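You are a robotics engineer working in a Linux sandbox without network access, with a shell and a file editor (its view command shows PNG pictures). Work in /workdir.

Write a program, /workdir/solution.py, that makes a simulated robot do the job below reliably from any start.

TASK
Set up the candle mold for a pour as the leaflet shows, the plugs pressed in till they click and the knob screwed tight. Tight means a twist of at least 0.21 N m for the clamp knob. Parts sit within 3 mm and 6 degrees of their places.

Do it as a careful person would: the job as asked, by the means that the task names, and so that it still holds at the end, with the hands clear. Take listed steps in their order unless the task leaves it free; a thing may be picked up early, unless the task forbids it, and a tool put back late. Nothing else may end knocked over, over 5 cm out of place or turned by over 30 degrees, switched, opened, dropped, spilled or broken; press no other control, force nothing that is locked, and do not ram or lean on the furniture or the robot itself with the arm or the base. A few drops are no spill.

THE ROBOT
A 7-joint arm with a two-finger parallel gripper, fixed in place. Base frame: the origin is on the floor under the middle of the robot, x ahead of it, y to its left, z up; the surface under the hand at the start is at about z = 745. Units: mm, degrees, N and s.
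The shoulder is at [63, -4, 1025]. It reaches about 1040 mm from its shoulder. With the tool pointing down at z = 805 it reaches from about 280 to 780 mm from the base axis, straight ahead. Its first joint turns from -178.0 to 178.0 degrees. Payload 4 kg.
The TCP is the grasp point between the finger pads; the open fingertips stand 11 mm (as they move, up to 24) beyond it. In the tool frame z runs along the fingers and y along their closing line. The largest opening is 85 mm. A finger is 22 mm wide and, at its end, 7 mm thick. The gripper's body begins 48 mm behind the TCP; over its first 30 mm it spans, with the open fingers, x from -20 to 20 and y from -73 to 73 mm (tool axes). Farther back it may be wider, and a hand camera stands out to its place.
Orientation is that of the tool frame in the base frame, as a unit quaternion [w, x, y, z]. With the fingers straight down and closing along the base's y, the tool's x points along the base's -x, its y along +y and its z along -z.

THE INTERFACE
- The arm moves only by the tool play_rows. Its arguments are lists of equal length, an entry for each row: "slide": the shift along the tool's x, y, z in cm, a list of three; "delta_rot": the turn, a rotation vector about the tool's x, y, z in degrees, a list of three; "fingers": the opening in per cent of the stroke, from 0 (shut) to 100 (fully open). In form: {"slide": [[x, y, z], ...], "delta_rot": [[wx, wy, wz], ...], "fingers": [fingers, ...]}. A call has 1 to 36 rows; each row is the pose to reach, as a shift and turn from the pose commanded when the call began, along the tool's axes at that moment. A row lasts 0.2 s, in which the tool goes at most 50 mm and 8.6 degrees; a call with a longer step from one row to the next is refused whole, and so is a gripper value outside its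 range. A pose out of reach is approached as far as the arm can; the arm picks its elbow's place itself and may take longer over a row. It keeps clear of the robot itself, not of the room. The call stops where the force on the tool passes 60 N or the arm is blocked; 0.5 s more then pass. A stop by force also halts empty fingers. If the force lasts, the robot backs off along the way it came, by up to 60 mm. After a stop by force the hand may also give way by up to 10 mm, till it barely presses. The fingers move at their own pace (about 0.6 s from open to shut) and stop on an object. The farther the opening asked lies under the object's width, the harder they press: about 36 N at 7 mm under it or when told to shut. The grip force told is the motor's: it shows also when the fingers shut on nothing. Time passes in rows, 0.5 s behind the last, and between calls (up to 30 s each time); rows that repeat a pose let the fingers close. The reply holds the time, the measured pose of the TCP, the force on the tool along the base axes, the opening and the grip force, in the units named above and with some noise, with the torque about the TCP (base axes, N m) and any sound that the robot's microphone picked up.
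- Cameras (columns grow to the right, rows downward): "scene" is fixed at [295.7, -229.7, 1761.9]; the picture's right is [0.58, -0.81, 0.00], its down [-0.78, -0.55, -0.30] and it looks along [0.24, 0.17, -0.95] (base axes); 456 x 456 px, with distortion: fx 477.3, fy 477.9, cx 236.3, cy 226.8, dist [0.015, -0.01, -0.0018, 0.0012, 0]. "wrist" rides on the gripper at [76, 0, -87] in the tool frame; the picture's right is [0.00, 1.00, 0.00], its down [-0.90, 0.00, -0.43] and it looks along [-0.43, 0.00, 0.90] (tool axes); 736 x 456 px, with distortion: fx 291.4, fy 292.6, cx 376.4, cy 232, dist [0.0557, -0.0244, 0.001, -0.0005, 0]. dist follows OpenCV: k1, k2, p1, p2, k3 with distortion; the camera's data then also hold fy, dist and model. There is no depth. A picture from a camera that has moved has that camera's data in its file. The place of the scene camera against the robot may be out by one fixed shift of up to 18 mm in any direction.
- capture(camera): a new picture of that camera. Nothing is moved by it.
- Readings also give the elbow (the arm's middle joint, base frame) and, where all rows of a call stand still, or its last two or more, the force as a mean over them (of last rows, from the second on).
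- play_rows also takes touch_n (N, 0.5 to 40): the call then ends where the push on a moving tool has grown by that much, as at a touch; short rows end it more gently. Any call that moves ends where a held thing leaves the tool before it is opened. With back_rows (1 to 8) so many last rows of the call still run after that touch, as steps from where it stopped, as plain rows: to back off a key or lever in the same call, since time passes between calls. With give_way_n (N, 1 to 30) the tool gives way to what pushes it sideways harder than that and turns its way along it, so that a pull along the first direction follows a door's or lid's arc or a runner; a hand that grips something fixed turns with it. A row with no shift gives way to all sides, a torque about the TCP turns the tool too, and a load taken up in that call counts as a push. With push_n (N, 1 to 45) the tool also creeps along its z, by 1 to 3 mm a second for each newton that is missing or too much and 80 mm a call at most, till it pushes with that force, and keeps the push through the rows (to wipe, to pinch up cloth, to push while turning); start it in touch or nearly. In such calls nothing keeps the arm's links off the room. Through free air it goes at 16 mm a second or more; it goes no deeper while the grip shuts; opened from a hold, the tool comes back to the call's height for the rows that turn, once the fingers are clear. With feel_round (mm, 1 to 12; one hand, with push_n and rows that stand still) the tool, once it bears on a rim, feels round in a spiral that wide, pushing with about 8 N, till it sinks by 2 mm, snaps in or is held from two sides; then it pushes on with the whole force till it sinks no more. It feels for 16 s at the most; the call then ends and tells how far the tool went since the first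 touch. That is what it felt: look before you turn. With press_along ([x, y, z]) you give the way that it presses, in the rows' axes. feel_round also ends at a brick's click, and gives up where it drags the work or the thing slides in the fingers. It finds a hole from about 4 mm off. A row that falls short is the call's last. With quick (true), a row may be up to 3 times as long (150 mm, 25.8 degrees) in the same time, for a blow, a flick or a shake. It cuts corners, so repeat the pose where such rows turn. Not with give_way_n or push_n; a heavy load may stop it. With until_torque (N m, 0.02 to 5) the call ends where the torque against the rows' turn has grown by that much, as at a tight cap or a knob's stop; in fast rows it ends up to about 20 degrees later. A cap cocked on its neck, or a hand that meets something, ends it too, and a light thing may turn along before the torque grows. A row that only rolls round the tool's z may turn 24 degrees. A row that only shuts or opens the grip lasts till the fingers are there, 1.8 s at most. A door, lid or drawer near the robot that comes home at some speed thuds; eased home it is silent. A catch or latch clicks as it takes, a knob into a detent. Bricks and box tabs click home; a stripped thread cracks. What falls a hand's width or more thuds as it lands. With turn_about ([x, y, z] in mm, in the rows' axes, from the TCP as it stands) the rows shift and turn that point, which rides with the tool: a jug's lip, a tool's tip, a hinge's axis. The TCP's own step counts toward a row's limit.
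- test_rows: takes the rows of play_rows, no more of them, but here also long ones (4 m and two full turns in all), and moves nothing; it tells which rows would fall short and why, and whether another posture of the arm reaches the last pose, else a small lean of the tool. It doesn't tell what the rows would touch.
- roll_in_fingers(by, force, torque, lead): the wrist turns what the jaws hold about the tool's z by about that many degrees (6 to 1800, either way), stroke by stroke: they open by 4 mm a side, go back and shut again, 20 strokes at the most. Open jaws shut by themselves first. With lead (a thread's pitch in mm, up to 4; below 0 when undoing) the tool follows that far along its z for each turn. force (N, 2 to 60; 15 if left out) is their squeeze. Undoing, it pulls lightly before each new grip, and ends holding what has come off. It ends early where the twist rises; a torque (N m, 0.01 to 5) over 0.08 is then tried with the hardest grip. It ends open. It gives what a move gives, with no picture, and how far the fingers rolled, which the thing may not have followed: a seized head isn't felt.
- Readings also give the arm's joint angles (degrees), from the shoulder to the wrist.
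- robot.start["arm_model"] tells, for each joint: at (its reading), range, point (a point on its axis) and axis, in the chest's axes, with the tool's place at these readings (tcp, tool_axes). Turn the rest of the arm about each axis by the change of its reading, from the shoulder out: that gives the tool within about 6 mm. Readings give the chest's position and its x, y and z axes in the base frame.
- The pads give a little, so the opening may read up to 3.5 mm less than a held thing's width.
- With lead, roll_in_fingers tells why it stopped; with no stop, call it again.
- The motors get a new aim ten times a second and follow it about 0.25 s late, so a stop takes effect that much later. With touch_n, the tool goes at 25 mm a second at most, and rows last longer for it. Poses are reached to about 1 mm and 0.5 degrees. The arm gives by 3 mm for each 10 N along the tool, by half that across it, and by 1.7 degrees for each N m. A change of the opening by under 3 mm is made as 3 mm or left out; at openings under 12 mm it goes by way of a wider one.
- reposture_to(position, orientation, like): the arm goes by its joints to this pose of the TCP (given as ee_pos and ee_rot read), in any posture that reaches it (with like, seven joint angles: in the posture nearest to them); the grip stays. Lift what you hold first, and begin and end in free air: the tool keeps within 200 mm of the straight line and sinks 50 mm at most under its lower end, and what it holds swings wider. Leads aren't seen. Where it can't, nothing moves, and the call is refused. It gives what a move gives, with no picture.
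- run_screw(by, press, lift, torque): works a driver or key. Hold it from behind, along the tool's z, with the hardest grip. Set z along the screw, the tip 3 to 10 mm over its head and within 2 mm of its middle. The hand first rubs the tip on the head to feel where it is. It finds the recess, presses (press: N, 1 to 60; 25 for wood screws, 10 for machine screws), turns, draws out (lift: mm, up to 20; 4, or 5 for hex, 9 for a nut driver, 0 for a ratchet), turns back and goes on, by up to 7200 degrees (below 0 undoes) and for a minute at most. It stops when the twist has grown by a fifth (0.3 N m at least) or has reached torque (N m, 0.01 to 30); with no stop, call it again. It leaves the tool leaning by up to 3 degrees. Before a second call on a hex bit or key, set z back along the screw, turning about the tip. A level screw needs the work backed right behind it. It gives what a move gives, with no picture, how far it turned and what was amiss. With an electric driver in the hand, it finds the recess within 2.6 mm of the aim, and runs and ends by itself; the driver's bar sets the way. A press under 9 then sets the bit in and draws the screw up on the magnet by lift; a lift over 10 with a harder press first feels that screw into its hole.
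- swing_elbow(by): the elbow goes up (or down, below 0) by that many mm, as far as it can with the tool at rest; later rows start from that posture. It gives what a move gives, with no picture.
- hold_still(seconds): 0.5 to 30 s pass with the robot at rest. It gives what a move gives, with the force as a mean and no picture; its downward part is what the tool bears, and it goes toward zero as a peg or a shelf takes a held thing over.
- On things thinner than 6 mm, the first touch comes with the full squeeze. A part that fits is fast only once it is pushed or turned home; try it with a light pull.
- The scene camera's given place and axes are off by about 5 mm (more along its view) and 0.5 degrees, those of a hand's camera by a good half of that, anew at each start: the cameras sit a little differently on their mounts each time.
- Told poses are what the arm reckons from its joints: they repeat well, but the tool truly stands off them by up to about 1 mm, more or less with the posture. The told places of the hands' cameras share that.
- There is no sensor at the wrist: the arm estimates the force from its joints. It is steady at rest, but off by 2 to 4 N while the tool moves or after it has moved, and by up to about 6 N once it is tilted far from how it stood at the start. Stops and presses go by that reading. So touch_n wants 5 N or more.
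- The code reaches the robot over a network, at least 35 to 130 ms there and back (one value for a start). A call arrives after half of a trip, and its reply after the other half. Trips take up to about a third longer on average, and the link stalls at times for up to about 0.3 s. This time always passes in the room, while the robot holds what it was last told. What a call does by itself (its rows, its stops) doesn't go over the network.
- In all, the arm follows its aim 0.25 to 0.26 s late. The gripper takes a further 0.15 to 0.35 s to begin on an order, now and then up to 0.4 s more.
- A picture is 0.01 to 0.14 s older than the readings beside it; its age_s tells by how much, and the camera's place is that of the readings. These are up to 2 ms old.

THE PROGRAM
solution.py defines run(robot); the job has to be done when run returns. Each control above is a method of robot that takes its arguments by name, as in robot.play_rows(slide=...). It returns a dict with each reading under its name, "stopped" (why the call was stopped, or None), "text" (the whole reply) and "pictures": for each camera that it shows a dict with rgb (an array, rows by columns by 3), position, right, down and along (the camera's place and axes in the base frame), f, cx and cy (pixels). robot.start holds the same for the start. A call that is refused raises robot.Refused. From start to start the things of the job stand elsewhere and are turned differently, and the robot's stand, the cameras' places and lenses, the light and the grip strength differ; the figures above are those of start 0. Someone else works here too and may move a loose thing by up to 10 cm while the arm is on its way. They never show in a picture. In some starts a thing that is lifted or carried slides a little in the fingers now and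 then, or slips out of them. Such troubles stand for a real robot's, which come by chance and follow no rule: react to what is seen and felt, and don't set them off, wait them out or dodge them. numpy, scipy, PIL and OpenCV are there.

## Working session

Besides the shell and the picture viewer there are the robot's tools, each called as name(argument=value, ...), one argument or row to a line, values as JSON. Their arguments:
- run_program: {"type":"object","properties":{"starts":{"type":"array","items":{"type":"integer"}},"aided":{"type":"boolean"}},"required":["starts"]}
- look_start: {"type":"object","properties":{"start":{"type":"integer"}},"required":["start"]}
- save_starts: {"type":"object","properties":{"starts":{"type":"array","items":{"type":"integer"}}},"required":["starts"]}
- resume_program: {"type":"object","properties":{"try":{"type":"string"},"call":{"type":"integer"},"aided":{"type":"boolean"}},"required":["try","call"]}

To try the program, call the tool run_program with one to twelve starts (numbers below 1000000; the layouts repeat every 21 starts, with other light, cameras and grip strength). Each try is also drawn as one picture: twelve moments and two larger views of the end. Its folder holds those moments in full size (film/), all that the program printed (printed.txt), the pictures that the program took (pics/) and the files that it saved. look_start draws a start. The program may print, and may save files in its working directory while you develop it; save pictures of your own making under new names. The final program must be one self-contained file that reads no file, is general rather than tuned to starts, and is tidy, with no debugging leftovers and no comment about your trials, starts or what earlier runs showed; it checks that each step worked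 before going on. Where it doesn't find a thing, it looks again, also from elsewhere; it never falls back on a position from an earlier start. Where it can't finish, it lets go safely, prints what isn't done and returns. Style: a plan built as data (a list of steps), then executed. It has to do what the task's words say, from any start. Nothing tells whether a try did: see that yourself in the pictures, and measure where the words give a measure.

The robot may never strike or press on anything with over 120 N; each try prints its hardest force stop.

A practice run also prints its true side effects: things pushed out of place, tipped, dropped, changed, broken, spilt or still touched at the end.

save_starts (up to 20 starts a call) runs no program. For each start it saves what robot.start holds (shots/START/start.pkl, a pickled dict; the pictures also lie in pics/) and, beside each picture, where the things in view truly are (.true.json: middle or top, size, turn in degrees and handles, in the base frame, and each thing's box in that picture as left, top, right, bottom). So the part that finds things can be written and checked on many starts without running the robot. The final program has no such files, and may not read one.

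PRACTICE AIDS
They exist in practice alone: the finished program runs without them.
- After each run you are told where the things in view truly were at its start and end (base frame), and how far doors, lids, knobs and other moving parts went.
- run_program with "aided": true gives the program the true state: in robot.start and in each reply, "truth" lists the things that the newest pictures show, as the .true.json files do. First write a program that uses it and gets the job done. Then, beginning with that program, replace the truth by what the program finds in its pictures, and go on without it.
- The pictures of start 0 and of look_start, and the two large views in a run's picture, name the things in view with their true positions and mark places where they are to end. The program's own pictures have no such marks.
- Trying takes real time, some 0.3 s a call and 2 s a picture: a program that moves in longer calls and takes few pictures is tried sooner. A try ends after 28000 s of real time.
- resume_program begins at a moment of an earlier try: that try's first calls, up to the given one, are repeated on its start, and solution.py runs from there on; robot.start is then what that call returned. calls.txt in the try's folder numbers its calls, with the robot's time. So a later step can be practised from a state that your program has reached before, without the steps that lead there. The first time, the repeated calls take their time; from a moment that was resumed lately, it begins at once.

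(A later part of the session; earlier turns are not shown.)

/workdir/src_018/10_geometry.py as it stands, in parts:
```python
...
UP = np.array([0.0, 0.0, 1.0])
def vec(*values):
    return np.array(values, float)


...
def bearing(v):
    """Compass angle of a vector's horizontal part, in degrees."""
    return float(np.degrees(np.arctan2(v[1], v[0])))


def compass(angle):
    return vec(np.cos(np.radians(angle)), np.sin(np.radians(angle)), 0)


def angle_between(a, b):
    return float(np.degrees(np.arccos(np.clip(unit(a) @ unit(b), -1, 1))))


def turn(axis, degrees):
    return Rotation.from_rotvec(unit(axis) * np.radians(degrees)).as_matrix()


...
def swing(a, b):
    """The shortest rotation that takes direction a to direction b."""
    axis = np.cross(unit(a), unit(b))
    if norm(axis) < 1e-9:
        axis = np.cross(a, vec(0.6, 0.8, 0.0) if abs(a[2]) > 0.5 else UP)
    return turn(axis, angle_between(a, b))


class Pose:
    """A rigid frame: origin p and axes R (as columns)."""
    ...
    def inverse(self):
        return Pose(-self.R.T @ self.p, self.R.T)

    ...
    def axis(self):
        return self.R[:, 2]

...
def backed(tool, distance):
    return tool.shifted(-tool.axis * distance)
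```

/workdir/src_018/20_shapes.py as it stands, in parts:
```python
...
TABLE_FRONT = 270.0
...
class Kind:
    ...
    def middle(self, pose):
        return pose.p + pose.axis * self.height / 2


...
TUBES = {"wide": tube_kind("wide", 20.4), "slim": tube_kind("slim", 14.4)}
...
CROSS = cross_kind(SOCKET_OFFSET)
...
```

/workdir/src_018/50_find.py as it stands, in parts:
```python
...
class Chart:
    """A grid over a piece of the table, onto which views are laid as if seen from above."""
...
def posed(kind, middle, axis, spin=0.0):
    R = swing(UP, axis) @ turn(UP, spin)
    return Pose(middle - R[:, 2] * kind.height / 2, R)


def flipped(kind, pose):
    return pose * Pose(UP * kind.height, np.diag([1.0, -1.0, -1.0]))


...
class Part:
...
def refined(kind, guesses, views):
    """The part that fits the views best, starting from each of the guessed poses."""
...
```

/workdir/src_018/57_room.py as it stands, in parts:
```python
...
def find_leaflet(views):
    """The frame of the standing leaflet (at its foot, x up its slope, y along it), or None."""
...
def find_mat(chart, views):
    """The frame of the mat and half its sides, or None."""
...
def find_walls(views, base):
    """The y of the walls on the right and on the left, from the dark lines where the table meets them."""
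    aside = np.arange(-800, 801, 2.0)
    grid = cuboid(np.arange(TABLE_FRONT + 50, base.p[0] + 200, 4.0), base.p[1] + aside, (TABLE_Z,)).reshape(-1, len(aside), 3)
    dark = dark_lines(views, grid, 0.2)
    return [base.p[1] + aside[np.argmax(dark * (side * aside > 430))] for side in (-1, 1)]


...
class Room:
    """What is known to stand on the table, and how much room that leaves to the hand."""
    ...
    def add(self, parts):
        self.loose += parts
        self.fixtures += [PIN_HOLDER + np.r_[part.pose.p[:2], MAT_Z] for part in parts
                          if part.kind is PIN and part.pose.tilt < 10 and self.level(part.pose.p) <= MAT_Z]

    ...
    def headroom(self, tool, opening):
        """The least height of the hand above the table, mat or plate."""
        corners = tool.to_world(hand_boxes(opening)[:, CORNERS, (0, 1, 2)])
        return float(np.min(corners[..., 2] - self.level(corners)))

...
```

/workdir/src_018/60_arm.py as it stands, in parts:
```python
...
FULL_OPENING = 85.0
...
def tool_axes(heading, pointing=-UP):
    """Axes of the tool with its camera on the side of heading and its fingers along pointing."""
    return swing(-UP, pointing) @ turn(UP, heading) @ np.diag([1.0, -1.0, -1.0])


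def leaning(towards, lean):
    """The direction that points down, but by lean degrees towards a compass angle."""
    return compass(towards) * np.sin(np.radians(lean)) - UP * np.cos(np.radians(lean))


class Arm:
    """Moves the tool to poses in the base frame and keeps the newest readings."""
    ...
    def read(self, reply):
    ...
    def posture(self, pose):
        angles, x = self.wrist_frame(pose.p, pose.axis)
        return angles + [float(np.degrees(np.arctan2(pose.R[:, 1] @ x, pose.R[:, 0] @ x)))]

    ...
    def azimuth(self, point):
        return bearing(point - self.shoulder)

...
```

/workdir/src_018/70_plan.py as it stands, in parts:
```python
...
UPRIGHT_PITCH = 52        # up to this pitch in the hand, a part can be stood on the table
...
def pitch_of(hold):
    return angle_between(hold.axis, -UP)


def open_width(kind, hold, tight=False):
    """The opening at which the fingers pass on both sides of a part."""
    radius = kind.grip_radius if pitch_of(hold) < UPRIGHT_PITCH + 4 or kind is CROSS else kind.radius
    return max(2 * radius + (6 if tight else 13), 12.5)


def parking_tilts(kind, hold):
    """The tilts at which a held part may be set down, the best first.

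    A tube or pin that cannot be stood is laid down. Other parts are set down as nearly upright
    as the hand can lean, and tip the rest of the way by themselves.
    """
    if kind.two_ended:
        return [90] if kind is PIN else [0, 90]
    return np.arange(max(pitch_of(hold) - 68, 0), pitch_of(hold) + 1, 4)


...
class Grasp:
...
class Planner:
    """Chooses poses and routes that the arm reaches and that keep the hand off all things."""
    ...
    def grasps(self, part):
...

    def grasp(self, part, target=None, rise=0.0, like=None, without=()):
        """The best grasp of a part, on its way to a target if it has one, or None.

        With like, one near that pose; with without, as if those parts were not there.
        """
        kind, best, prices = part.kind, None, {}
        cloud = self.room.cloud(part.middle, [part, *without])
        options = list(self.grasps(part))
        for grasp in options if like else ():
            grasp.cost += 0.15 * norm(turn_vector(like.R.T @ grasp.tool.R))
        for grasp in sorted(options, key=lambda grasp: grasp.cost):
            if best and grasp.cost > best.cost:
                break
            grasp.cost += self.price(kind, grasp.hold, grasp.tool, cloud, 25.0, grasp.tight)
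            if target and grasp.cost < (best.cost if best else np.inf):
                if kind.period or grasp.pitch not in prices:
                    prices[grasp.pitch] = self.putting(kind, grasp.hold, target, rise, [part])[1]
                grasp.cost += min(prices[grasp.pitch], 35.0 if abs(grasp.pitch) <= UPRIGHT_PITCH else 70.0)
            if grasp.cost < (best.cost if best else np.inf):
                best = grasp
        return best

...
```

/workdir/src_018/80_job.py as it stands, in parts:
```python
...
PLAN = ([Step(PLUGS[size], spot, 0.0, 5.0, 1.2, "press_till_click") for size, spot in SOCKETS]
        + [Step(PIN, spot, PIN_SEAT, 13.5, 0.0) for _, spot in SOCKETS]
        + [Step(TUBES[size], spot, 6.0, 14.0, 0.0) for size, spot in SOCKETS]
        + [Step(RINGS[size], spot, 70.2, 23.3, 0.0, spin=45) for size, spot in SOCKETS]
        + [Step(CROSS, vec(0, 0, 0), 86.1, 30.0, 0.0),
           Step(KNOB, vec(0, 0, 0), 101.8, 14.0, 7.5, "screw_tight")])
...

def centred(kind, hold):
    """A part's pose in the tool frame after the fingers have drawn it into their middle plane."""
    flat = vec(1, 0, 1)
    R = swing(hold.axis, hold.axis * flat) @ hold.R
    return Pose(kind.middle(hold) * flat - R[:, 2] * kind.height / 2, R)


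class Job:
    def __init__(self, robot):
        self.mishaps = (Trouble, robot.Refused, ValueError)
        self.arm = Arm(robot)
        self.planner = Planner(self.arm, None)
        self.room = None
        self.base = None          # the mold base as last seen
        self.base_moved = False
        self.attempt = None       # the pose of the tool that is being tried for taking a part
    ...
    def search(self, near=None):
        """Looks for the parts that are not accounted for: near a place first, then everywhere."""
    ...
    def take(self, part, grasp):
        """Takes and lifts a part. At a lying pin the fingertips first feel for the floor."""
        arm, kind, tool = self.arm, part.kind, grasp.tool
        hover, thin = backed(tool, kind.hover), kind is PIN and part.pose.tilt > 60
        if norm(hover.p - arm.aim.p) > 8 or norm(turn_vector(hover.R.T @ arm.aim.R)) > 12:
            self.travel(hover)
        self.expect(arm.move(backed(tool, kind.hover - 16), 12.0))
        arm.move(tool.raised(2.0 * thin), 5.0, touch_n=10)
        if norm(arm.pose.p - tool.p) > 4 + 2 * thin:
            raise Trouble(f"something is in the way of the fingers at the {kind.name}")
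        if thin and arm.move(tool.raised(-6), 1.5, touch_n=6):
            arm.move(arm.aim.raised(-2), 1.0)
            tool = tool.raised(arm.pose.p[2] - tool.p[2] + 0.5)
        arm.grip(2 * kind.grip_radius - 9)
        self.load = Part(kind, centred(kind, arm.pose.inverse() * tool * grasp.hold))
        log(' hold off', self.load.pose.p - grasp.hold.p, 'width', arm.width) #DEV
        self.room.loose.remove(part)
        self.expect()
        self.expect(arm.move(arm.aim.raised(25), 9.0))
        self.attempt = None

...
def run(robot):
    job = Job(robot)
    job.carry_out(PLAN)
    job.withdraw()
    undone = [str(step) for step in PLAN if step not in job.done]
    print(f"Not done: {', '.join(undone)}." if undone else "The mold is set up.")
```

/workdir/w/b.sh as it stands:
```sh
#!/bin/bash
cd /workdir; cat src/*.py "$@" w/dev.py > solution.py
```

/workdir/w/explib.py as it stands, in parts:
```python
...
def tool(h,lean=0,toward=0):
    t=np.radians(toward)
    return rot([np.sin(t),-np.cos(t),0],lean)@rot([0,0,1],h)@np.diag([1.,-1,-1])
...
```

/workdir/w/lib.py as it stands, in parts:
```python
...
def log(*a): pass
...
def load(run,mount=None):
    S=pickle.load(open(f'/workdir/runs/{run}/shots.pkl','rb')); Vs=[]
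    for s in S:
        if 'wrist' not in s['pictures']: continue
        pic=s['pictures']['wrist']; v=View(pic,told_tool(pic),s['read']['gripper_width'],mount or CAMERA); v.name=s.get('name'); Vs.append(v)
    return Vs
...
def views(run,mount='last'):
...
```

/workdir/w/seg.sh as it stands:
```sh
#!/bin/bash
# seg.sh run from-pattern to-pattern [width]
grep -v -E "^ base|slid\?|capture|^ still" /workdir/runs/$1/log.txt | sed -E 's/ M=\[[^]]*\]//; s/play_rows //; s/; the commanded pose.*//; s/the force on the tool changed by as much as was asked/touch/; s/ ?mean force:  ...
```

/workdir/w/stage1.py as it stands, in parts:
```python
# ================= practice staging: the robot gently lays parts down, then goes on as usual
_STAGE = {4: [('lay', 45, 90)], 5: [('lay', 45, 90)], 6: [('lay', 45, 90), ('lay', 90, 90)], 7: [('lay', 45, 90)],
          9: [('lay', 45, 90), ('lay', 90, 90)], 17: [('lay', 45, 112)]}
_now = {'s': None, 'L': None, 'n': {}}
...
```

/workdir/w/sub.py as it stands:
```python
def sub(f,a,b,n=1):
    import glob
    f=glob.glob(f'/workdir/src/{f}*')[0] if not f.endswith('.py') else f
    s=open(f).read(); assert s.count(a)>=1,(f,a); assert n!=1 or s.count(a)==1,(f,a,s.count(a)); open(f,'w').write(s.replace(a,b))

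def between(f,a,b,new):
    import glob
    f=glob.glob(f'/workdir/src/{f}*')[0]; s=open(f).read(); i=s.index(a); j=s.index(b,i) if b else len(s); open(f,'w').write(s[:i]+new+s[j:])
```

View /workdir/w/m.png

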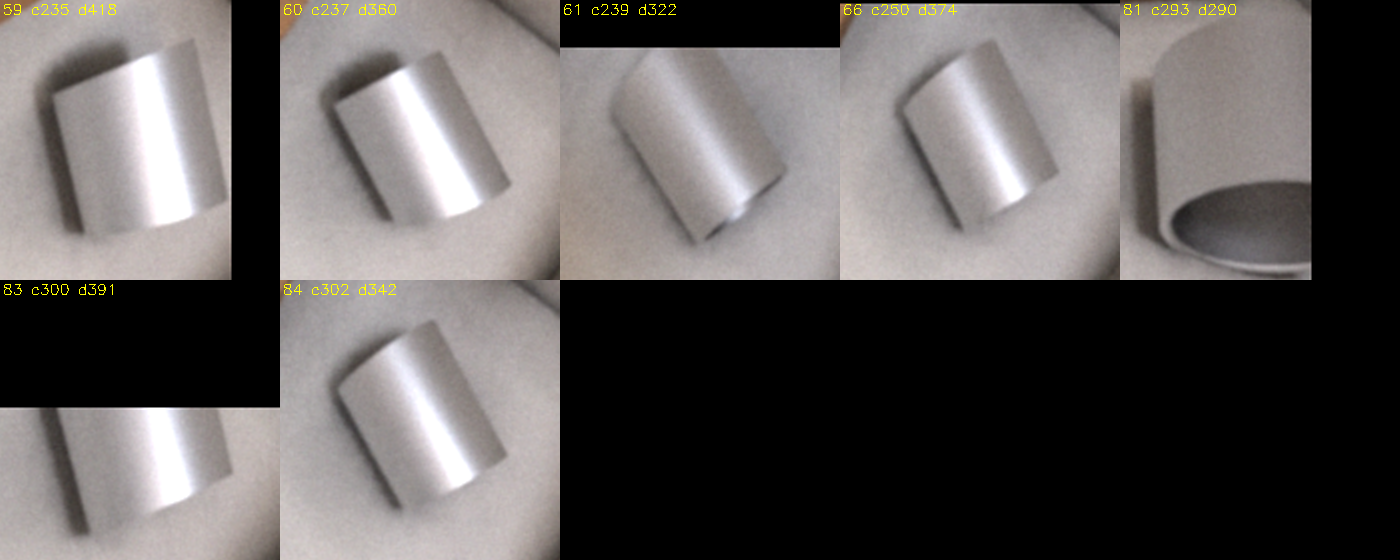

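```bash
cd /workdir && cat w/mc.py; cat > w/g1.py <<'E'
exec(open('/workdir/w/lib.py').read())
import re, collections
def setup(run):
    V=views(run); txt=open(f'/workdir/runs/{run}/log.txt').read().split('\n')
    l=[t for t in txt if t.startswith('mount')][-1]; m=re.search(r'base \[([^]]*)\] (\S+)',l); base=Pose(np.array(m[1].split(),float),turn(UP,float(m[2])))
    table=Chart((TABLE_FRONT,-600),(950,800)); room=Room(base,find_mat(table,V[1:15]),find_leaflet(V[1:15]),find_walls(V[1:15],base))
    class R0: start=pickle.load(open(f"/workdir/shots/{int(run.split('start')[1])%21}/start.pkl",'rb'))
    arm=Arm(R0); return V,room,arm,Planner(arm,room)
if __name__=='__main__' and len(sys.argv)<2:
    V,room,arm,pl=setup('019_start642'); k=TUBES['wide']
    p=refined(k,[posed(k,vec(901,414,768.5),compass(a)) for a in range(0,180,15)],[V[i] for i in (59,60,66,84)]); print(p.middle,bearing(p.pose.axis),p.score,arm.azimuth(p.middle),arm.hand,arm.upper_arm,arm.forearm,arm.shoulder,room.leaflet.p,room.walls)
    G=[g for g in pl.grasps(p) if not g.tight]
    G.sort(key=lambda g:-arm.posture(g.tool)[3])
    for g in G[:400:25]: print(g.pitch,round(angle_between(g.tool.axis,-UP)),round(g.tool.R[2,1],2),np.round(arm.posture(g.tool)),round(room.headroom(g.tool,open_width(k,g.hold)),1))
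E
python w/g1.py
```

```text
exec(open('/workdir/w/lib.py').read())
import os,types
class R0: start=pickle.load(open('/workdir/shots/0/start.pkl','rb'))
def getroom(run):
    c=f'/tmp/room_{run}.pkl'
    if not os.path.exists(c):
        V,base=recal(run)[:2]; V=V[1:15]; table=Chart((TABLE_FRONT,-600),(950,800)); mat,leaf=find_mat(table,V),find_leaflet(V)
        room=Room(base,mat,leaf,None); f=find_parts(Chart(vec(TABLE_FRONT,base.p[1]-560),vec(base.p[0]+340,base.p[1]+560),room),V,room,[])
        pickle.dump(((base.p,base.R),((mat[0].p,mat[0].R),mat[1]),(leaf.p,leaf.R),[(KINDS.index(p.kind),p.pose.p,p.pose.R) for p in f]),open(c,'wb'))
    b,m,l,f=pickle.load(open(c,'rb')); room=Room(Pose(*b),(Pose(*m[0]),m[1]),Pose(*l),[b[0][1]-585,b[0][1]+585]); room.add([Part(KINDS[k],Pose(p,R)) for k,p,R in f]); return room
def tgt(room,s): return spun(Pose(room.base.to_world(s.spot+UP*s.seat),room.base.R),s.spin)
def trial(run,fam,tilt,rng):
    room=getroom(run); i=rng.choice([i for i,s in enumerate(PLAN) if s.kind.family==fam]); step=PLAN[i]; kind=step.kind
    for s in PLAN[:i+1]:
        p=next(p for p in room.loose if p.kind is s.kind); room.loose.remove(p)
        if s is not step: room.seated.append(Part(s.kind,tgt(room,s)))
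    cloud=room.cloud()
    for _ in range(200):
        xy=p.middle+(tgt(room,step).p-p.middle)*rng.random()+rng.normal(0,30,3); pose=posed(kind,xy,turn(compass(rng.uniform(0,360)),tilt)@UP,rng.uniform(0,90))
        sk=pose.to_world(np.vstack(kind.solids+[SKINS[kind]])); lv=room.level(sk)
        if lv.min()!=lv.max(): continue
        pose=pose.raised((PLATE_Z if lv[0]>MAT_Z else lv[0])-sk[:,2].min())
        q=pose.to_local(cloud); g=np.hypot(np.maximum(np.hypot(q[:,0],q[:,1])-kind.radius,0),np.maximum(abs(q[:,2]-kind.height/2)-kind.height/2,0)).min()
        if g>2: break
    else: return None
    part=Part(kind,pose); room.loose.append(part); arm=Arm(R0); pl=Planner(arm,room)
    return pl,part,step,tgt(room,step),lv[0]>MAT_Z
if __name__=='__main__':
  rng=np.random.default_rng(1); runs=['013_start31','013_start35','013_start47','013_start51']
  for spec in sys.argv[2:]:
    fam,tilt=spec.split(':'); tilt=float(tilt); out=[]; t0=time.time()
    for n in range(int(sys.argv[1])):
        t=trial(runs[n%4],fam,tilt,rng)
        if not t: continue
        pl,part,step,T,on=t; g=pl.grasp(part,T,step.clear); tag='^' if on else ''
        if not g:
            why='n'*len(pl.blockers(part)) or 'X'
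            out.append(tag+why); continue
        tag+='t'*g.tight; pl.room.loose.remove(part)
        if pl.putting(part.kind,g.hold,T,step.clear)[1]<np.inf: out.append(f'{tag}{g.pitch}'); continue
        pl.arm.pose=g.tool; k=pl.parking(Part(part.kind,g.hold)); out.append(f'{tag}{g.pitch}>'+(str(round((k*g.hold).tilt)) if k else 'None'))
    print(spec,round(time.time()-t0),'s',' '.join(out),flush=True)
[900.43 414.03 768.11] 66.01551511961513 0.8856816794744157 26.218810181800688 309.50027463638867 420.79354795433824 314.459297843139 [  60.1    0.2 1024.9] [784.11  96.54 745.  ] [np.float64(-496.2), np.float64(675.8)]
52 60 0.77 [ 28.  76.   0.  53. 148.  10. -89.] -17.9
75 52 0.77 [36. 85.  0. 23. 51. 41.  6.] -12.0
45 46 0.17 [  32.   92.    0.    0.   22.  129. -134.] 4.4
90 20 0.34 [  20.   87.    0.    0.  -15.  106. -137.] 3.9
90 40 0.64 [  17.   91.    0.    0.  -29.  118. -138.] -6.4
-90 50 0.77 [40. 94.  0.  0. 48. 68. 14.] -10.2
-90 30 0.5 [35. 89.  0.  0. 26. 76. 28.] -1.6
-75 18 0.17 [ 32.  87.   0.   0.  17. 100.  34.] 7.7
-52 39 -0.17 [ 31.  90.   0.   0.  17. 125.  44.] 4.9
-90 20 -0.34 [ 22.  87.   0.   0. -15. 106.  41.] 4.1
-90 40 -0.64 [ 18.  91.   0.   0. -29. 118.  41.] -6.3
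90 50 -0.77 [  39.   94.    0.    0.   48.   67. -165.] -10.3
90 30 -0.5 [  34.   88.    0.    0.   26.   76. -151.] -1.6
75 18 -0.17 [  31.   87.    0.    0.   17.   99. -145.] 7.5
75 18 0.17 [26. 87.  0.  0. -3. 75. 42.] 7.5
90 30 0.5 [35. 89.  0.  0. 26. 76. 28.] -1.6
```

```bash
cd /workdir && cat > w/e.py <<'E'
exec(open('/workdir/w/sub.py').read())
between('70','def open_width(','def parking_tilts','''def breadth(kind, hold):
    """How wide a part is along the closing line, where the fingers pass it."""
    radius = kind.grip_radius if pitch_of(hold) < UPRIGHT_PITCH + 4 or kind is CROSS else kind.radius
    skew = min(abs(hold.axis[1]), 1.0)
    return 2 * radius * np.sqrt(1 - skew ** 2) + kind.height * skew


def open_width(kind, hold, tight=False):
    return float(np.clip(breadth(kind, hold) + (6 if tight else 13), 12.5, FULL_OPENING))


''')
sub('70','''    def grasp(self, part, target=None''','''    def far_grasps(self, part):
        """Grasps from the robot's side for a tube that has rolled far out, however it lies between the fingers."""
        if part.kind.family != "tube" or part.pose.tilt < 80:
            return
        for aside, lean, short in itertools.product(range(-40, 41, 5), range(20, 66, 5), (5, 15)):
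            heading = self.arm.azimuth(part.middle) + aside
            tool = backed(Pose(part.middle + 4 * UP, tool_axes(heading, leaning(heading, lean))), short)
            hold = min((tool.inverse() * frame for frame in (part.pose, flipped(part.kind, part.pose))), key=pitch_of)
            if breadth(part.kind, hold) < FULL_OPENING - 6:
                yield Grasp(tool, hold, pitch_of(hold), 60 + breadth(part.kind, hold) + short, False)

    def grasp(self, part, target=None''')
sub('70','options = list(self.grasps(part))','options = [*self.grasps(part), *self.far_grasps(part)]')
between('80','def centred(','class Job','''def centred(kind, hold, width):
    """A part's pose in the tool frame after the fingers have drawn it into their middle, and square if they could."""
    flat = vec(1, 0, 1)
    R = swing(hold.axis, hold.axis * flat) @ hold.R if width < 2 * kind.radius + 2 else hold.R
    return Pose(kind.middle(hold) * flat - R[:, 2] * kind.height / 2, R)


''')
sub('80','centred(kind, arm.pose.inverse() * tool * grasp.hold))','centred(kind, arm.pose.inverse() * tool * grasp.hold, arm.width))')
E
python w/e.py; cat > w/g2.py <<'E'
import sys; sys.argv.append('x'); exec(open('/workdir/w/g1.py').read())
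V,room,arm,pl=setup('019_start642'); del V
for size in ('wide','slim'):
  k=TUBES[size]; print(size)
  for r in (780,820,860,900,940,970):
    out=[]
    for off in (0,20,40,55,70,90):
        m=np.r_[(arm.shoulder+r*compass(27))[:2],745+k.radius]; p=Part(k,posed(k,m,compass(27+off)))
        g=pl.grasp(p); out.append('   -   ' if not g else f"{'F' if abs(g.hold.axis[1])>.01 else 'n'}{g.pitch:3.0f}/{angle_between(g.tool.axis,-UP):2.0f} ")
    print(r,*out,flush=True)
E
time python w/g2.py
```

```text
wide
780 n 60/30  n 37/53  n-45/45  F 90/55  F 90/20  F 90/20 
820 n 60/30  n 75/25  n 75/25  n 75/25  n 60/36  n-75/25 
860 n 60/36  n 60/36  n 75/25  n 75/25  F 90/30  F 85/30 
900 n 52/39  n 60/36  n 60/36  F 90/50  F 90/40  F 90/35 
940 n 45/46  F 50/45  F 55/45  F 85/65  F 90/50  F 86/45 
970 F 33/60  F 45/60     -       -    F 90/65     -   
slim
780 n 75/18  n 70/20  n 70/20  F 71/20  F 90/20  F 90/20 
820 n 60/31  n 60/31  F 85/30  F 90/25  n-90/20  n-90/20 
860 n 60/31  n 60/31  F 84/40  F 90/35  F 90/30  F 66/40 
900 n 52/38  F 59/35  F 66/35  F 90/50  F 90/40  F 87/35 
940 n 45/45  F 50/45  F 60/45  F 82/55  F 90/50  F 86/45 
970 F 33/60  F 45/60  F 60/60  F 73/60  F 86/60  F 77/60 
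real	0m31.670s
user	0m32.025s
sys	0m0.844s
```

```bash
cd /workdir && python - <<'E'
s=open('w/stage1.py').read()
i=s.index('_STAGE = {'); j=s.index('_now = ')
s=s[:i]+"_STAGE = {8: [('lay', 45, 90)], 9: [('lay', 45, 90)], 10: [('lay', 45, 90)], 11: [('lay', 45, 90)]}\n"+s[j:]
s+='''
_WANT = {8: 30, 9: 90, 10: 45, 11: 75}
_far, _g2, _a2, _t2, _used = Planner.far_grasps, Planner.grasps, Job.approach, Job.take, set()
def _only(part): return _now.get('i') in _WANT and _now['i'] not in _used and _now.get('on') and not _now['s'] and part.pose.tilt > 80
def _f3(self, part):
    for g in _far(self, part):
        if _only(part): g.cost += 5 * abs(np.degrees(np.arcsin(min(1, abs(g.hold.axis[1])))) - _WANT[_now['i']]) - 400
        yield g
def _a3(self, step):
    _now['i'] = PLAN.index(step); part, g = _a2(self, step)
    if abs(g.hold.axis[1]) > 0.02: _used.add(_now['i']); log('FAR skew', np.degrees(np.arcsin(min(1, abs(g.hold.axis[1])))), 'lean', angle_between(g.tool.axis, -UP))
    return part, g
Planner.far_grasps, Job.approach = _f3, _a3
'''
open('w/stage3.py','w').write(s)
E
w/b.sh w/stage3.py && python -c "import solution"; rm -f log.txt views.pkl; w/seg.sh 019_start856 "STEP step 3" "STEP step 5" 150 | grep -v "^ #" | cut -c1-170
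```

```text
STEP step 3 (slim plug) calls 75 time 149.7
take slim plug [629.29 318.05 764.42] pitch 10 cost 7.4
 ways [(0,0.72,0.0),(180,0.0,0.0)]
 seen [630. 318.06 765.02] moved [0.71 0.01 0.6 ] tilt 0.0 [0.68,0.77]
GONE wide tube [719.23 384.25 787.75] [0.23]
rescan 16 2
take slim plug [629.76 317.87 764.42] pitch 10 cost 7.5
 ways [(0,0.76,0.0),(180,0.0,0.0)]
 seen [629.96 318.21 765.06] moved [0.19 0.35 0.63] tilt 0.0 [0.75,0.77]
GONE slim plug [482.44 423.16 757.34] [0.2]
 hold off [-0.26 -0. 1.25] width 25.5
 in hand [-0.18 -0. -0. ] 0.0 0.5 0.5
 touched at [0.59 0.29 2.55]
 sits slim plug 1 [ 0.95 -0.21 0. ] 0.0 0.55
STEP step 4 (slim plug) calls 111 time 207.9
rescan 15 3
TROUBLE no slim plug was found that the hand can take
STEP step 4 (slim plug) calls 127 time 232.6
rescan 15 3
STEP step 4 (slim plug) calls 136 time 266.7
take slim plug [479.77 425.04 755.31] pitch -122 cost 139.8
 ways [(172,0.28,0.19),(8,0.0,0.2),(27,0.77,0.0)]
 seen [478.75 424.34 762.39] moved [-1.02 -0.7 7.08] tilt 26.8 [0.7,0.85]
take slim plug [478.75 424.34 762.39] pitch 10 cost 10.2
 ways [(29,0.69,0.0),(151,0.0,0.0)]
 seen [478.58 424.33 762.49] moved [-0.17 -0. 0.1 ] tilt 28.6 [0.67,0.71]
 hold off [-0.39 -0. -0.63] width 25.5
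 in hand [-0.1 -0. -0. ] 0.0 0.74 0.74
 touched at [ 0.55 -0.02 1.89]
 sits slim plug 1 [0.05 0.09 0. ] 0.0 0.71
```

run_program(
  starts=[642,110,117],
)

```text
start 642: the program ran to its end; ended at 3325 s after 1439 calls; force stops 0; side effects: none; picture: runs/020_start642/film.png
truly, at the start (base frame, mm): wick pin middle [710.0, -44.0, 797.0], turned -90.0 degrees; wide mold tube middle [620.0, 292.0, 789.0], turned -149.0 degrees; wide centering ring middle [459.0, 68.0, 753.0], turned 1.0 degrees; wick pin middle [710.0, -84.0, 797.0], turned -90.0 degrees; slim mold tube middle [745.0, 137.0, 789.0], turned -84.0 degrees; slim centering ring middle [615.0, -45.0, 762.0], turned -90.0 degrees; wick pin middle [710.0, -124.0, 797.0], turned -90.0 degrees; slim mold tube middle [574.0, 437.0, 789.0], turned 142.0 degrees; slim centering ring middle [437.0, -67.0, 753.0], turned -169.0 degrees; wick pin middle [710.0, -164.0, 797.0], turned -90.0 degrees; wide mold tube middle [776.0, 504.0, 768.0], turned 148.0 degrees; wide centering ring middle [615.0, -115.0, 762.0], turned -90.0 degrees; clamp cross middle [624.0, -324.0, 758.0], turned 92.0 degrees; wide mold plug middle [511.0, 214.0, 764.0], turned -170.0 degrees; slim mold plug middle [499.0, 293.0, 764.0], turned 133.0 degrees; slim mold plug middle [716.0, 49.0, 764.0], turned -160.0 degrees
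truly, at the end (base frame, mm): wick pin middle [619.0, 129.0, 816.0], turned -74.0 degrees; wide mold tube middle [542.0, 52.0, 807.0], turned -142.0 degrees; wide centering ring middle [542.0, 51.0, 844.0], turned 0.0 degrees; wick pin middle [542.0, 52.0, 816.0], turned -83.0 degrees; slim mold tube middle [542.0, 129.0, 807.0], turned -90.0 degrees; slim centering ring middle [542.0, 128.0, 844.0], turned 0.0 degrees; wick pin middle [542.0, 129.0, 816.0], turned -82.0 degrees; slim mold tube middle [619.0, 52.0, 807.0], turned -146.0 degrees; slim centering ring middle [619.0, 51.0, 844.0], turned -179.0 degrees; wick pin middle [619.0, 52.0, 816.0], turned -83.0 degrees; wide mold tube middle [619.0, 129.0, 807.0], turned -179.0 degrees; wide centering ring middle [618.0, 129.0, 844.0], turned 1.0 degrees; clamp cross middle [580.0, 90.0, 860.0], turned -180.0 degrees; wide mold plug middle [619.0, 129.0, 776.0], turned 157.0 degrees; slim mold plug middle [542.0, 129.0, 776.0], turned -174.0 degrees; slim mold plug middle [619.0, 52.0, 776.0], turned -178.0 degrees
step 10 (wide tube): the wide tube is not in the fingers
step 18 (knob): the knob is not in the fingers
step 18 (knob): no knob was found that the hand can take
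step 18 (knob): no knob was found that the hand can take
step 18 (knob): no knob was found that the hand can take
step 18 (knob): no knob was found that the hand can take
step 18 (knob): no knob was found that the hand can take
step 18 (knob): no knob was found that the hand can take
step 18 (knob): no knob was found that the hand can take
step 18 (knob): no knob was found that the hand can take
step 18 (knob): no knob was found that the hand can take
Not done: step 18 (knob).

start 110: the program ran to its end; ended at 1229 s after 612 calls; force stops 0; side effects: none; picture: runs/020_start110/film.png
truly, at the start (base frame, mm): wick pin middle [710.0, 156.0, 797.0], turned -90.0 degrees; wide mold tube middle [697.0, 344.0, 789.0], turned 84.0 degrees; wide centering ring middle [540.0, 155.0, 762.0], turned -90.0 degrees; wick pin middle [710.0, 116.0, 797.0], turned -90.0 degrees; slim mold tube middle [739.0, 224.0, 789.0], turned 166.0 degrees; slim centering ring middle [656.0, 167.0, 762.0], turned 28.0 degrees; wick pin middle [710.0, 76.0, 797.0], turned -90.0 degrees; slim mold tube middle [591.0, 559.0, 789.0], turned 139.0 degrees; slim centering ring middle [536.0, 43.0, 762.0], turned -17.0 degrees; wick pin middle [710.0, 36.0, 797.0], turned -90.0 degrees; wide mold tube middle [707.0, 637.0, 789.0], turned -115.0 degrees; wide centering ring middle [652.0, 90.0, 762.0], turned -55.0 degrees; clamp cross middle [531.0, -62.0, 762.0], turned 159.0 degrees; wide mold plug middle [402.0, 283.0, 755.0], turned -32.0 degrees; slim mold plug middle [571.0, 659.0, 764.0], turned 69.0 degrees; slim mold plug middle [743.0, 406.0, 764.0], turned -90.0 degrees
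truly, at the end (base frame, mm): wick pin middle [619.0, 329.0, 816.0], turned -90.0 degrees; wide mold tube middle [542.0, 252.0, 807.0], turned 101.0 degrees; wide centering ring middle [542.0, 252.0, 844.0], turned 0.0 degrees; wick pin middle [542.0, 252.0, 816.0], turned -65.0 degrees; slim mold tube middle [542.0, 329.0, 807.0], turned 152.0 degrees; slim centering ring middle [619.0, 252.0, 844.0], turned 2.0 degrees; wick pin middle [543.0, 329.0, 816.0], turned -105.0 degrees; slim mold tube middle [619.0, 252.0, 807.0], turned -148.0 degrees; slim centering ring middle [542.0, 329.0, 844.0], turned -2.0 degrees; wick pin middle [619.0, 252.0, 816.0], turned -97.0 degrees; wide mold tube middle [619.0, 330.0, 807.0], turned 155.0 degrees; wide centering ring middle [619.0, 329.0, 844.0], turned 0.0 degrees; clamp cross middle [581.0, 290.0, 860.0], turned 180.0 degrees; wide mold plug middle [619.0, 329.0, 776.0], turned -79.0 degrees; slim mold plug middle [619.0, 252.0, 776.0], turned 77.0 degrees; slim mold plug middle [542.0, 329.0, 776.0], turned -131.0 degrees
step 11 (slim tube): there is no room to set the slim tube down
The mold is set up.

start 117: the program ran to its end; ended at 1323 s after 665 calls; force stops 0; side effects: none; picture: runs/020_start117/film.png
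truly, at the start (base frame, mm): wide mold tube middle [620.0, 292.0, 789.0], turned -149.0 degrees; wide centering ring middle [459.0, 68.0, 753.0], turned 1.0 degrees; wick pin middle [710.0, -84.0, 797.0], turned -90.0 degrees; slim mold tube middle [745.0, 137.0, 789.0], turned -84.0 degrees; slim centering ring middle [615.0, -45.0, 762.0], turned -90.0 degrees; wick pin middle [710.0, -124.0, 797.0], turned -90.0 degrees; slim mold tube middle [574.0, 437.0, 789.0], turned 142.0 degrees; slim centering ring middle [437.0, -67.0, 753.0], turned -169.0 degrees; wick pin middle [710.0, -164.0, 797.0], turned -90.0 degrees; wide mold tube middle [776.0, 504.0, 768.0], turned 148.0 degrees; wide centering ring middle [615.0, -115.0, 762.0], turned -90.0 degrees; clamp cross middle [624.0, -324.0, 758.0], turned 92.0 degrees; wide mold plug middle [511.0, 214.0, 764.0], turned -170.0 degrees; slim mold plug middle [499.0, 293.0, 764.0], turned 133.0 degrees; slim mold plug middle [716.0, 49.0, 764.0], turned -160.0 degrees; wide mold plug middle [646.0, 216.0, 764.0], turned -100.0 degrees
truly, at the end (base frame, mm): wick pin middle [619.0, 129.0, 816.0], turned -74.0 degrees; wide mold tube middle [542.0, 51.0, 807.0], turned 119.0 degrees; wide centering ring middle [541.0, 51.0, 844.0], turned -3.0 degrees; wick pin middle [542.0, 51.0, 816.0], turned -92.0 degrees; slim mold tube middle [542.0, 129.0, 807.0], turned -93.0 degrees; slim centering ring middle [542.0, 129.0, 844.0], turned 0.0 degrees; wick pin middle [542.0, 129.0, 816.0], turned -77.0 degrees; slim mold tube middle [619.0, 51.0, 807.0], turned -166.0 degrees; slim centering ring middle [619.0, 52.0, 844.0], turned -179.0 degrees; wick pin middle [619.0, 51.0, 816.0], turned -82.0 degrees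; wide mold tube middle [619.0, 128.0, 807.0], turned 178.0 degrees; wide centering ring middle [618.0, 128.0, 844.0], turned 0.0 degrees; clamp cross middle [581.0, 90.0, 860.0], turned 179.0 degrees; wide mold plug middle [542.0, 51.0, 776.0], turned 154.0 degrees; slim mold plug middle [542.0, 128.0, 776.0], turned -174.0 degrees; slim mold plug middle [619.0, 51.0, 776.0], turned -179.0 degrees
step 11 (slim tube): the slim tube is not in the fingers
The mold is set up.
```

```bash
cd /workdir && for s in 642 110 117; do echo "== $s"; sed -n '/STEP step 9 /,/STEP step 13/p' runs/020_start$s/log.txt | grep "^STAGE\|^FAR\|^take\|hold off\|in hand\|^park\|TROUBLE\|UNWIND\| seen\|sits" | sed 's/  */ /g; s/ moved.*tilt/ t/' | cut -c1-90 | tr '\n' '|' | sed 's/|take/\ntake/g' | cut -c1-330; echo; done
```

```text
== 642
STAGE ('lay', 45, 90)
take wide tube [619.74 291.83 788.65] pitch 45 cost 65.3| seen [619.98 292.02 789.26] t 0.0 [0.66, 0.59]| hold off [-0.92 -0. -0.23] width 45.6|park wide tube [628.56 274.63 786.84]| in hand [-0.08 0. -0. ] 0.0 0.68 0.68
take wide tube [776.24 504.33 766.96] pitch 33.3959670469804 cost -191.0| seen [776.06 504.51 767.35] t 89.8 [0.61, 0.55]|FAR skew 16.758481803761697 lean 59.999999999999986| hold off [ 0.41 -10.09 1.43] width 45.2| in hand [ 1.13 -0. 0. ] 0.0 0.81 0.81| sits wide tube 1 [0.78 0.14 0. ] 0.0 0.64|STAGE ('lay', 45, 90)
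take wide tube [618.62 289.65 777.45] pitch 45 cost 71.1| seen [617.42 289.68 777.45] t 89.4 [0.64, 0.48]| hold off [ 0.48 -0. -1.26] width 45.6|TROUBLE the wide tube is not in the fingers|STAGE ('lay', 45, 90)
take wide tube [616.82 290.49 776.51] pitch 45 cost 75.9| seen [616.89 290.32 777.26] t 89.6 [0.59, 0.44]| hold off [ 0.92 0. -0.02] width 46.9|park wide tube [586.21 303.44 785.38]| in hand [-0.83 0. -0. ] 0.0 0.65 0.65
take wide tube [600. 290.35 778.35] pitch 89.74613639359738 cost -177.6| seen [599.93 290.53 777.79] t 89.6 [0.5, 0.69]|FAR skew 88.36722523777193 lean 19.999999999999993| hold off [-0.08 0. 0.35] width 70.0|park wide tube [600.9 290.54 786.59]| in hand [ 0.39 -0. -0. ] 0.0 0.81 0.81
take wide tube [599.23 290.12 777.29] pitch 52 cost 68.7| seen [599.47 290.34 777.04] t 89.6 [0.63, 0.55]| hold off [-0.16 0. -0.26] width 45.2|park wide tube [592.85 276.81 804.3 ]| in hand [-0.51 -0. 0. ] 0.0 0.72 0.72
take wide tube [600.28 269.55 788.67] pitch 0 cost 3.1| seen [600.53 269.51 789.39] t 0.0 [0.75, 0.88]| hold off [-0.01 -0. -0.23] width 46.9| in hand [-0.18 -0. 0. ] 0.0 0.61 0.61| sits wide tube 1 [0.03 0.12 0. ] 0.0 0.85|STAGE ('lay', 45, 90)
take slim tube [573.47 437.2 787.48] pitch 45 cost 65.1| seen [573.42 436.98 787.92] t 0.9 [0.6, 0.56]| hold off [-0.34 -0. -0.95] width 34.0|park slim tube [543.56 419.25 780.99]| in hand [-1.7 0. 0.45] 5.5 0.54 0.68|park slim tube [525.31 418.24 784.17]| in hand [ 0.02 0. -0. ] 0.0 0.69 0.69
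take slim tube [540.56 410.1 771.4 ] pitch 76.32376716435593 cost -183.1| seen [538.66 410.48 771.8 ] t 89.3 [0.58, 0.73]|FAR skew 45.96302382843761 lean 19.999999999999975| hold off [ 9.54 -25.16 5.51] width 34.0|park slim tube [537.66 410.47 781.55]| in hand [ 0.39 -0. 0. ] 0.0 0.29 0.29
take slim tube [744.63 137.12 788.96] pitch 0 cost 5.2| seen [745.02 136.79 789.41] t 0.0 [0.78, 0.86]| hold off [-0.66 -0. 1.64] width 34.7| in hand [-0.42 0. 0. ] 0.0 0.76 0.76| sits slim tube 1 [-0.15 -0.18 0. ] 0.0 0.88|STAGE ('lay', 45, 90)
take slim tube [539.36 409.53 771.84] pitch -45 cost 65.7| seen [539.52 409.98 771.62] t 89.4 [0.66, 0.71]| hold off [-0.6 0. 0.67] width 33.7|park slim tube [521.97 420.17 781.34]| in hand [9.25 0. 5.63] 18.9 0.36 0.58|park slim tube [521.63 420.37 794.66]| in hand [0.03 0. 0. ] 0.0 0.5 0.5
take slim tube [538.37 409.16 766.39] pitch 84.2209883704223 cost -169.6| seen [540.92 407.77 771.44] t 88.4 [0.86, 0.85]|FAR skew 74.29145599041232 lean 19.999999999999975| hold off [ 1.58 0.05 -0.48] width 76.5|park slim tube [540.11 409.51 779.83]| in hand [-0.18 -0. -0. ] 0.0 0.63 0.63
take slim tube [539.66 409.18 771.05] pitch -45 cost 64.7| seen [540.05 412.65 770.74] t 89.7 [0.31, 0.26]
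take slim tube [543.36 412.75 771.61] pitch -52 cost 67.3| seen [542.77 412.88 772.31] t 88.2 [0.61, 0.58]| hold off [0.05 0. 0.22] width 34.7|park slim tube [550.08 395.49 805.7 ]| in hand [0.31 0. 0. ] 0.0 0.29 0.29
take slim tube [559.31 389.82 789.06] pitch 0 cost 5.7| seen [559.56 390.3 789.74] t 0.0 [0.78, 0.79]| hold off [ 0.23 -0. 0.61] width 34.7| in hand [-0.22 0. -0. ] 0.0 0.75 0.75| sits slim tube 1 [0.31 0.13 0. ] 0.0 0.88|

== 110
STAGE ('lay', 45, 90)
take wide tube [707.7 637.96 787.34] pitch -45 cost 64.7| seen [708.06 638.65 786.63] t 0.0 [0.06, 0.1]
take wide tube [697.84 344.75 787.97] pitch 45 cost 78.7| seen [697.92 344.94 787.86] t 0.9 [0.68, 0.7]| hold off [ 0.29 -0. 0.12] width 46.8|park wide tube [527.07 443.93 786.14]| in hand [-0.71 0. -0. ] 0.0 0.34 0.34
take wide tube [647.64 610.18 789.12] pitch -30 cost 42.9| seen [647.84 610.14 788.11] t 0.0 [0.71, 0.86]| hold off [-0.56 -0. 1.45] width 46.8| in hand [-0.48 0. -0. ] 0.0 0.42 0.42| sits wide tube 1 [0.14 0.35 0. ] 0.0 0.85|STAGE ('lay', 45, 90)
take wide tube [540.15 429.93 777.09] pitch -45 cost 64.9| seen [538.51 429.41 777.82] t 88.9 [0.17, 0.17]
take wide tube [535.34 427.13 777.43] pitch -45 cost 64.8| seen [535.51 426.28 777.77] t 89.7 [0.73, 0.69]| hold off [-0.03 -0. 0.85] width 46.0|park wide tube [526.8 444.2 786.52]| in hand [ 8.15 -0. 4.72] 15.7 0.1 0.59|park wide tube [526.3 444.7 795.16]| in hand [ 0.05 0. -0. ] 0.0 0.4 0.4
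take wide tube [539.34 430.34 774.21] pitch 85.92928254022249 cost -160.1| seen [542.51 428.53 776.24] t 89.6 [0.69, 0.88]|FAR skew 88.38445149697527 lean 19.999999999999993| hold off [-0.06 0.01 0.18] width 70.0|park wide tube [541.43 431.88 786.41]| in hand [-0.05 0. 0. ] 0.0 0.65 0.65
take wide tube [540.82 431.19 776.65] pitch 30 cost 32.0| seen [542.89 430.93 777.19] t 89.6 [0.72, 0.65]| hold off [ 0.14 -0. 0.12] width 46.0| in hand [-0.04 0. 0. ] 0.0 0.41 0.41| sits wide tube 1 [ 0.4 -0.31 0. ] 0.0 0.71|STAGE ('lay', 45, 90)
take slim tube [591.31 559.86 787.77] pitch 45 cost 65.5| seen [591.87 559.05 788.66] t 0.0 [0.73, 0.72]| hold off [-0.15 -0. 1.11] width 34.4|park slim tube [457.87 480.54 773.5 ]| in hand [ 0.38 -0. -0. ] 0.0 0.63 0.63
take slim tube [439.84 490.83 761.94] pitch 76.6249671098877 cost -174.4| seen [439.09 489.8 760.33] t 89.3 [0.16, 0.03]
take slim tube [429.2 470.43 762.73] pitch 76.35362179188174 cost -180.0| seen [429.54 470.05 762.19] t 89.3 [0.58, 0.79]|FAR skew 45.794910594243376 lean 19.999999999999975| hold off [ 9.69 -25.09 3.19] width 34.0|park slim tube [439.21 470.96 771. ]| in hand [-0.68 0. -3.97] 9.5 0.23 0.44|TROUBLE there is no room to set the sl
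take slim tube [740.01 224.76 788.25] pitch -5 cost 9.3| seen [739.64 224.58 788.12] t 0.0 [0.77, 0.86]| hold off [-0.78 -0. 0.5 ] width 34.8| in hand [-0.09 0. -0. ] 0.0 0.43 0.43| sits slim tube 1 [0.65 0.24 0. ] 0.0 0.91|STAGE ('lay', 45, 90)
take slim tube [436.03 474.06 762.29] pitch -45 cost 65.3| seen [437.01 473.61 762.43] t 89.9 [0.69, 0.57]| hold off [-0.76 0. -0.24] width 34.4|park slim tube [401.02 475.84 771.61]| in hand [ 5.45 -0. 0.75] 6.8 0.19 0.32|park slim tube [383.82 475.09 778.45]| in hand [0.05 0. 0. ] 0.0 0.32 0.32
take slim tube [400.68 470.04 758. ] pitch 89.82247554145499 cost -169.6| seen [400.68 470.04 758. ] t 85.2 [0.03, 0.04]
take slim tube [393.95 441.17 762.77] pitch 85.55055199249901 cost -176.3| seen [394.19 441.28 762.02] t 89.7 [0.51, 0.83]|FAR skew 76.0008302371027 lean 19.999999999999993| hold off [ 0.71 0.03 -0.59] width 76.0|park slim tube [401.19 431.1 770.75]| in hand [ 0.54 -0. 0. ] 0.0 0.22 0.22
take slim tube [399.58 430.25 762.12] pitch 37 cost 63.7| seen [402.98 434.15 762.1 ] t 89.8 [0.67, 0.51]| hold off [-0.23 0. 0.22] width 34.0| in hand [-0.46 0. 0. ] 0.0 0.62 0.62| sits slim tube 1 [0.47 0.31 0. ] 0.0 0.65|

== 117
STAGE ('lay', 45, 90)
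take wide tube [620.64 291.98 788.46] pitch 45 cost 65.2| seen [620.53 292.12 788.75] t 0.0 [0.74, 0.73]| hold off [-0.24 -0. 0.66] width 45.1|park wide tube [629.73 273.91 786.99]| in hand [ 0.05 0. -0. ] 0.0 0.66 0.66
take wide tube [776.82 505.53 766.77] pitch 33.55044279955199 cost -192.0| seen [776.85 505.54 767.1 ] t 89.7 [0.63, 0.57]|FAR skew 16.87093605335452 lean 59.99999999999999| hold off [ -1.54 -10.16 1.3 ] width 45.4| in hand [1.68 0. 0. ] 0.0 0.63 0.63| in hand [ 0.2 -0. 0. ] 0.0 0.64 0.64| sits wide tube 1 [0.77 0.31 0. ] 0.0 0.
take wide tube [619.52 289.91 776.35] pitch 45 cost 71.3| seen [619.83 290.32 776.3 ] t 89.4 [0.67, 0.59]| hold off [-0.75 -0. -0.12] width 45.1|park wide tube [607.74 282.77 786.77]| in hand [ 0.11 -0. -0. ] 0.0 0.49 0.49
take wide tube [619.92 269.6 770.6 ] pitch 89.48650333596346 cost -185.2| seen [619.41 270.77 776. ] t 89.7 [0.54, 0.78]|FAR skew 89.24110949916457 lean 19.999999999999993| hold off [-0.18 0. 0.95] width 69.4|park wide tube [621.97 271.04 787.15]| in hand [0.12 0. 0. ] 0.0 0.63 0.63
take wide tube [619.94 270.41 776.82] pitch 45 cost 66.3| seen [622.71 271.38 777.08] t 89.1 [0.6, 0.52]| hold off [ 0.51 -0. 0.05] width 46.7| in hand [-0.98 0. 0.55] 4.3 0.39 0.6|park wide tube [567.04 226.29 811.52]| in hand [-0.19 -0. -0. ] 0.0 0.68 0.68
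take wide tube [560.09 230.48 789.36] pitch 0 cost 3.1| seen [559.57 230.67 788.57] t 0.0 [0.84, 0.84]| hold off [-0.41 -0. 0.09] width 46.7| in hand [ 0.16 -0. -0. ] 0.0 0.57 0.57| sits wide tube 1 [ 0.02 -0.01 0. ] 0.0 0.86|STAGE ('lay', 45, 90)
take slim tube [574.43 437.3 788.28] pitch 45 cost 65.1| seen [574.02 437.35 787.97] t 0.0 [0.63, 0.53]| hold off [0.55 0. 0.32] width 34.6|park slim tube [542.83 420.27 781.16]| in hand [-0.21 0. 0. ] 0.0 0.49 0.49
take slim tube [559.42 410.3 770.39] pitch 75.93405495961858 cost -181.9| seen [558.36 409.53 771.47] t 89.5 [0.33, 0.28]
take slim tube [555.57 405.26 771.19] pitch 75.82730090687176 cost -183.6| seen [555.68 405.13 771.31] t 89.6 [0.57, 0.86]|FAR skew 44.77098890053427 lean 19.999999999999993| hold off [ 8.58 -24.65 4.87] width 33.6|park slim tube [558.94 390.53 781.47]| in hand [ 0.03 0. -0. ] 0.0 0.19 0.19
take slim tube [745.72 137.01 788.12] pitch 0 cost 5.2| seen [745.59 137.15 788.2 ] t 0.0 [0.79, 0.8]| hold off [-0.64 0. -0.16] width 34.9|TROUBLE the slim tube is not in the fingers
take slim tube [739.22 139.54 788.36] pitch 0 cost 5.2| seen [739.28 139.65 788.64] t 0.0 [0.82, 0.86]| hold off [-0.12 0. 0.41] width 34.9| in hand [-0.31 -0. -0. ] 0.0 0.63 0.63| sits slim tube 1 [0.42 0.13 0. ] 0.0 0.92|STAGE ('lay', 45, 90)
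take slim tube [566.11 388.69 804.54] pitch -45 cost 65.8| seen [567.19 388.66 806.34] t 88.9 [0.17, 0.2]
take slim tube [570.9 387.53 771.25] pitch -45 cost 65.9| seen [572.12 387.05 771.36] t 89.8 [0.77, 0.7]| hold off [-0.06 0. -0.35] width 33.9|park slim tube [543.51 399.88 780.86]| in hand [7.02 0. 3.16] 12.5 0.23 0.56|park slim tube [524.11 399.53 788.73]| in hand [0.08 0. 0. ] 0.0 0.53 0.53
take slim tube [540.64 389.95 768.19] pitch 89.81381188069244 cost -172.8| seen [542.5 388.67 771.36] t 89.3 [0.64, 0.81]|FAR skew 75.4890030119178 lean 19.999999999999993| hold off [0.61 0.03 0.32] width 76.2|park slim tube [541.45 390.26 780.52]| in hand [ 0.65 0. -0. ] 0.0 0.76 0.76
take slim tube [539.42 389.79 771.84] pitch 37 cost 64.1| seen [539.88 390.6 774.18] t 89.3 [0.12, 0.15]
take slim tube [547.23 397.13 771.41] pitch -45 cost 64.7| seen [546.72 397.49 771.61] t 88.4 [0.7, 0.47]| hold off [ 0.13 -0. 0.05] width 34.6|park slim tube [553.32 377.19 808.57]| in hand [-17.09 0. 17.35] 2.8 0.09 0.67|park slim tube [549.72 376.29 832.38]| in hand [ 0.02 0. -0. ] 0.0 0.66 0.66
take slim tube [561.56 370.23 791.61] pitch 0 cost 5.6| seen [563.97 369.04 788.24] t 0.0 [0.79, 0.85]| hold off [-0.17 -0. 0.01] width 34.6| in hand [0.18 0. 0. ] 0.0 0.55 0.55| sits slim tube 1 [ 0.48 -0.73 0. ] 0.0 0.91|
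```

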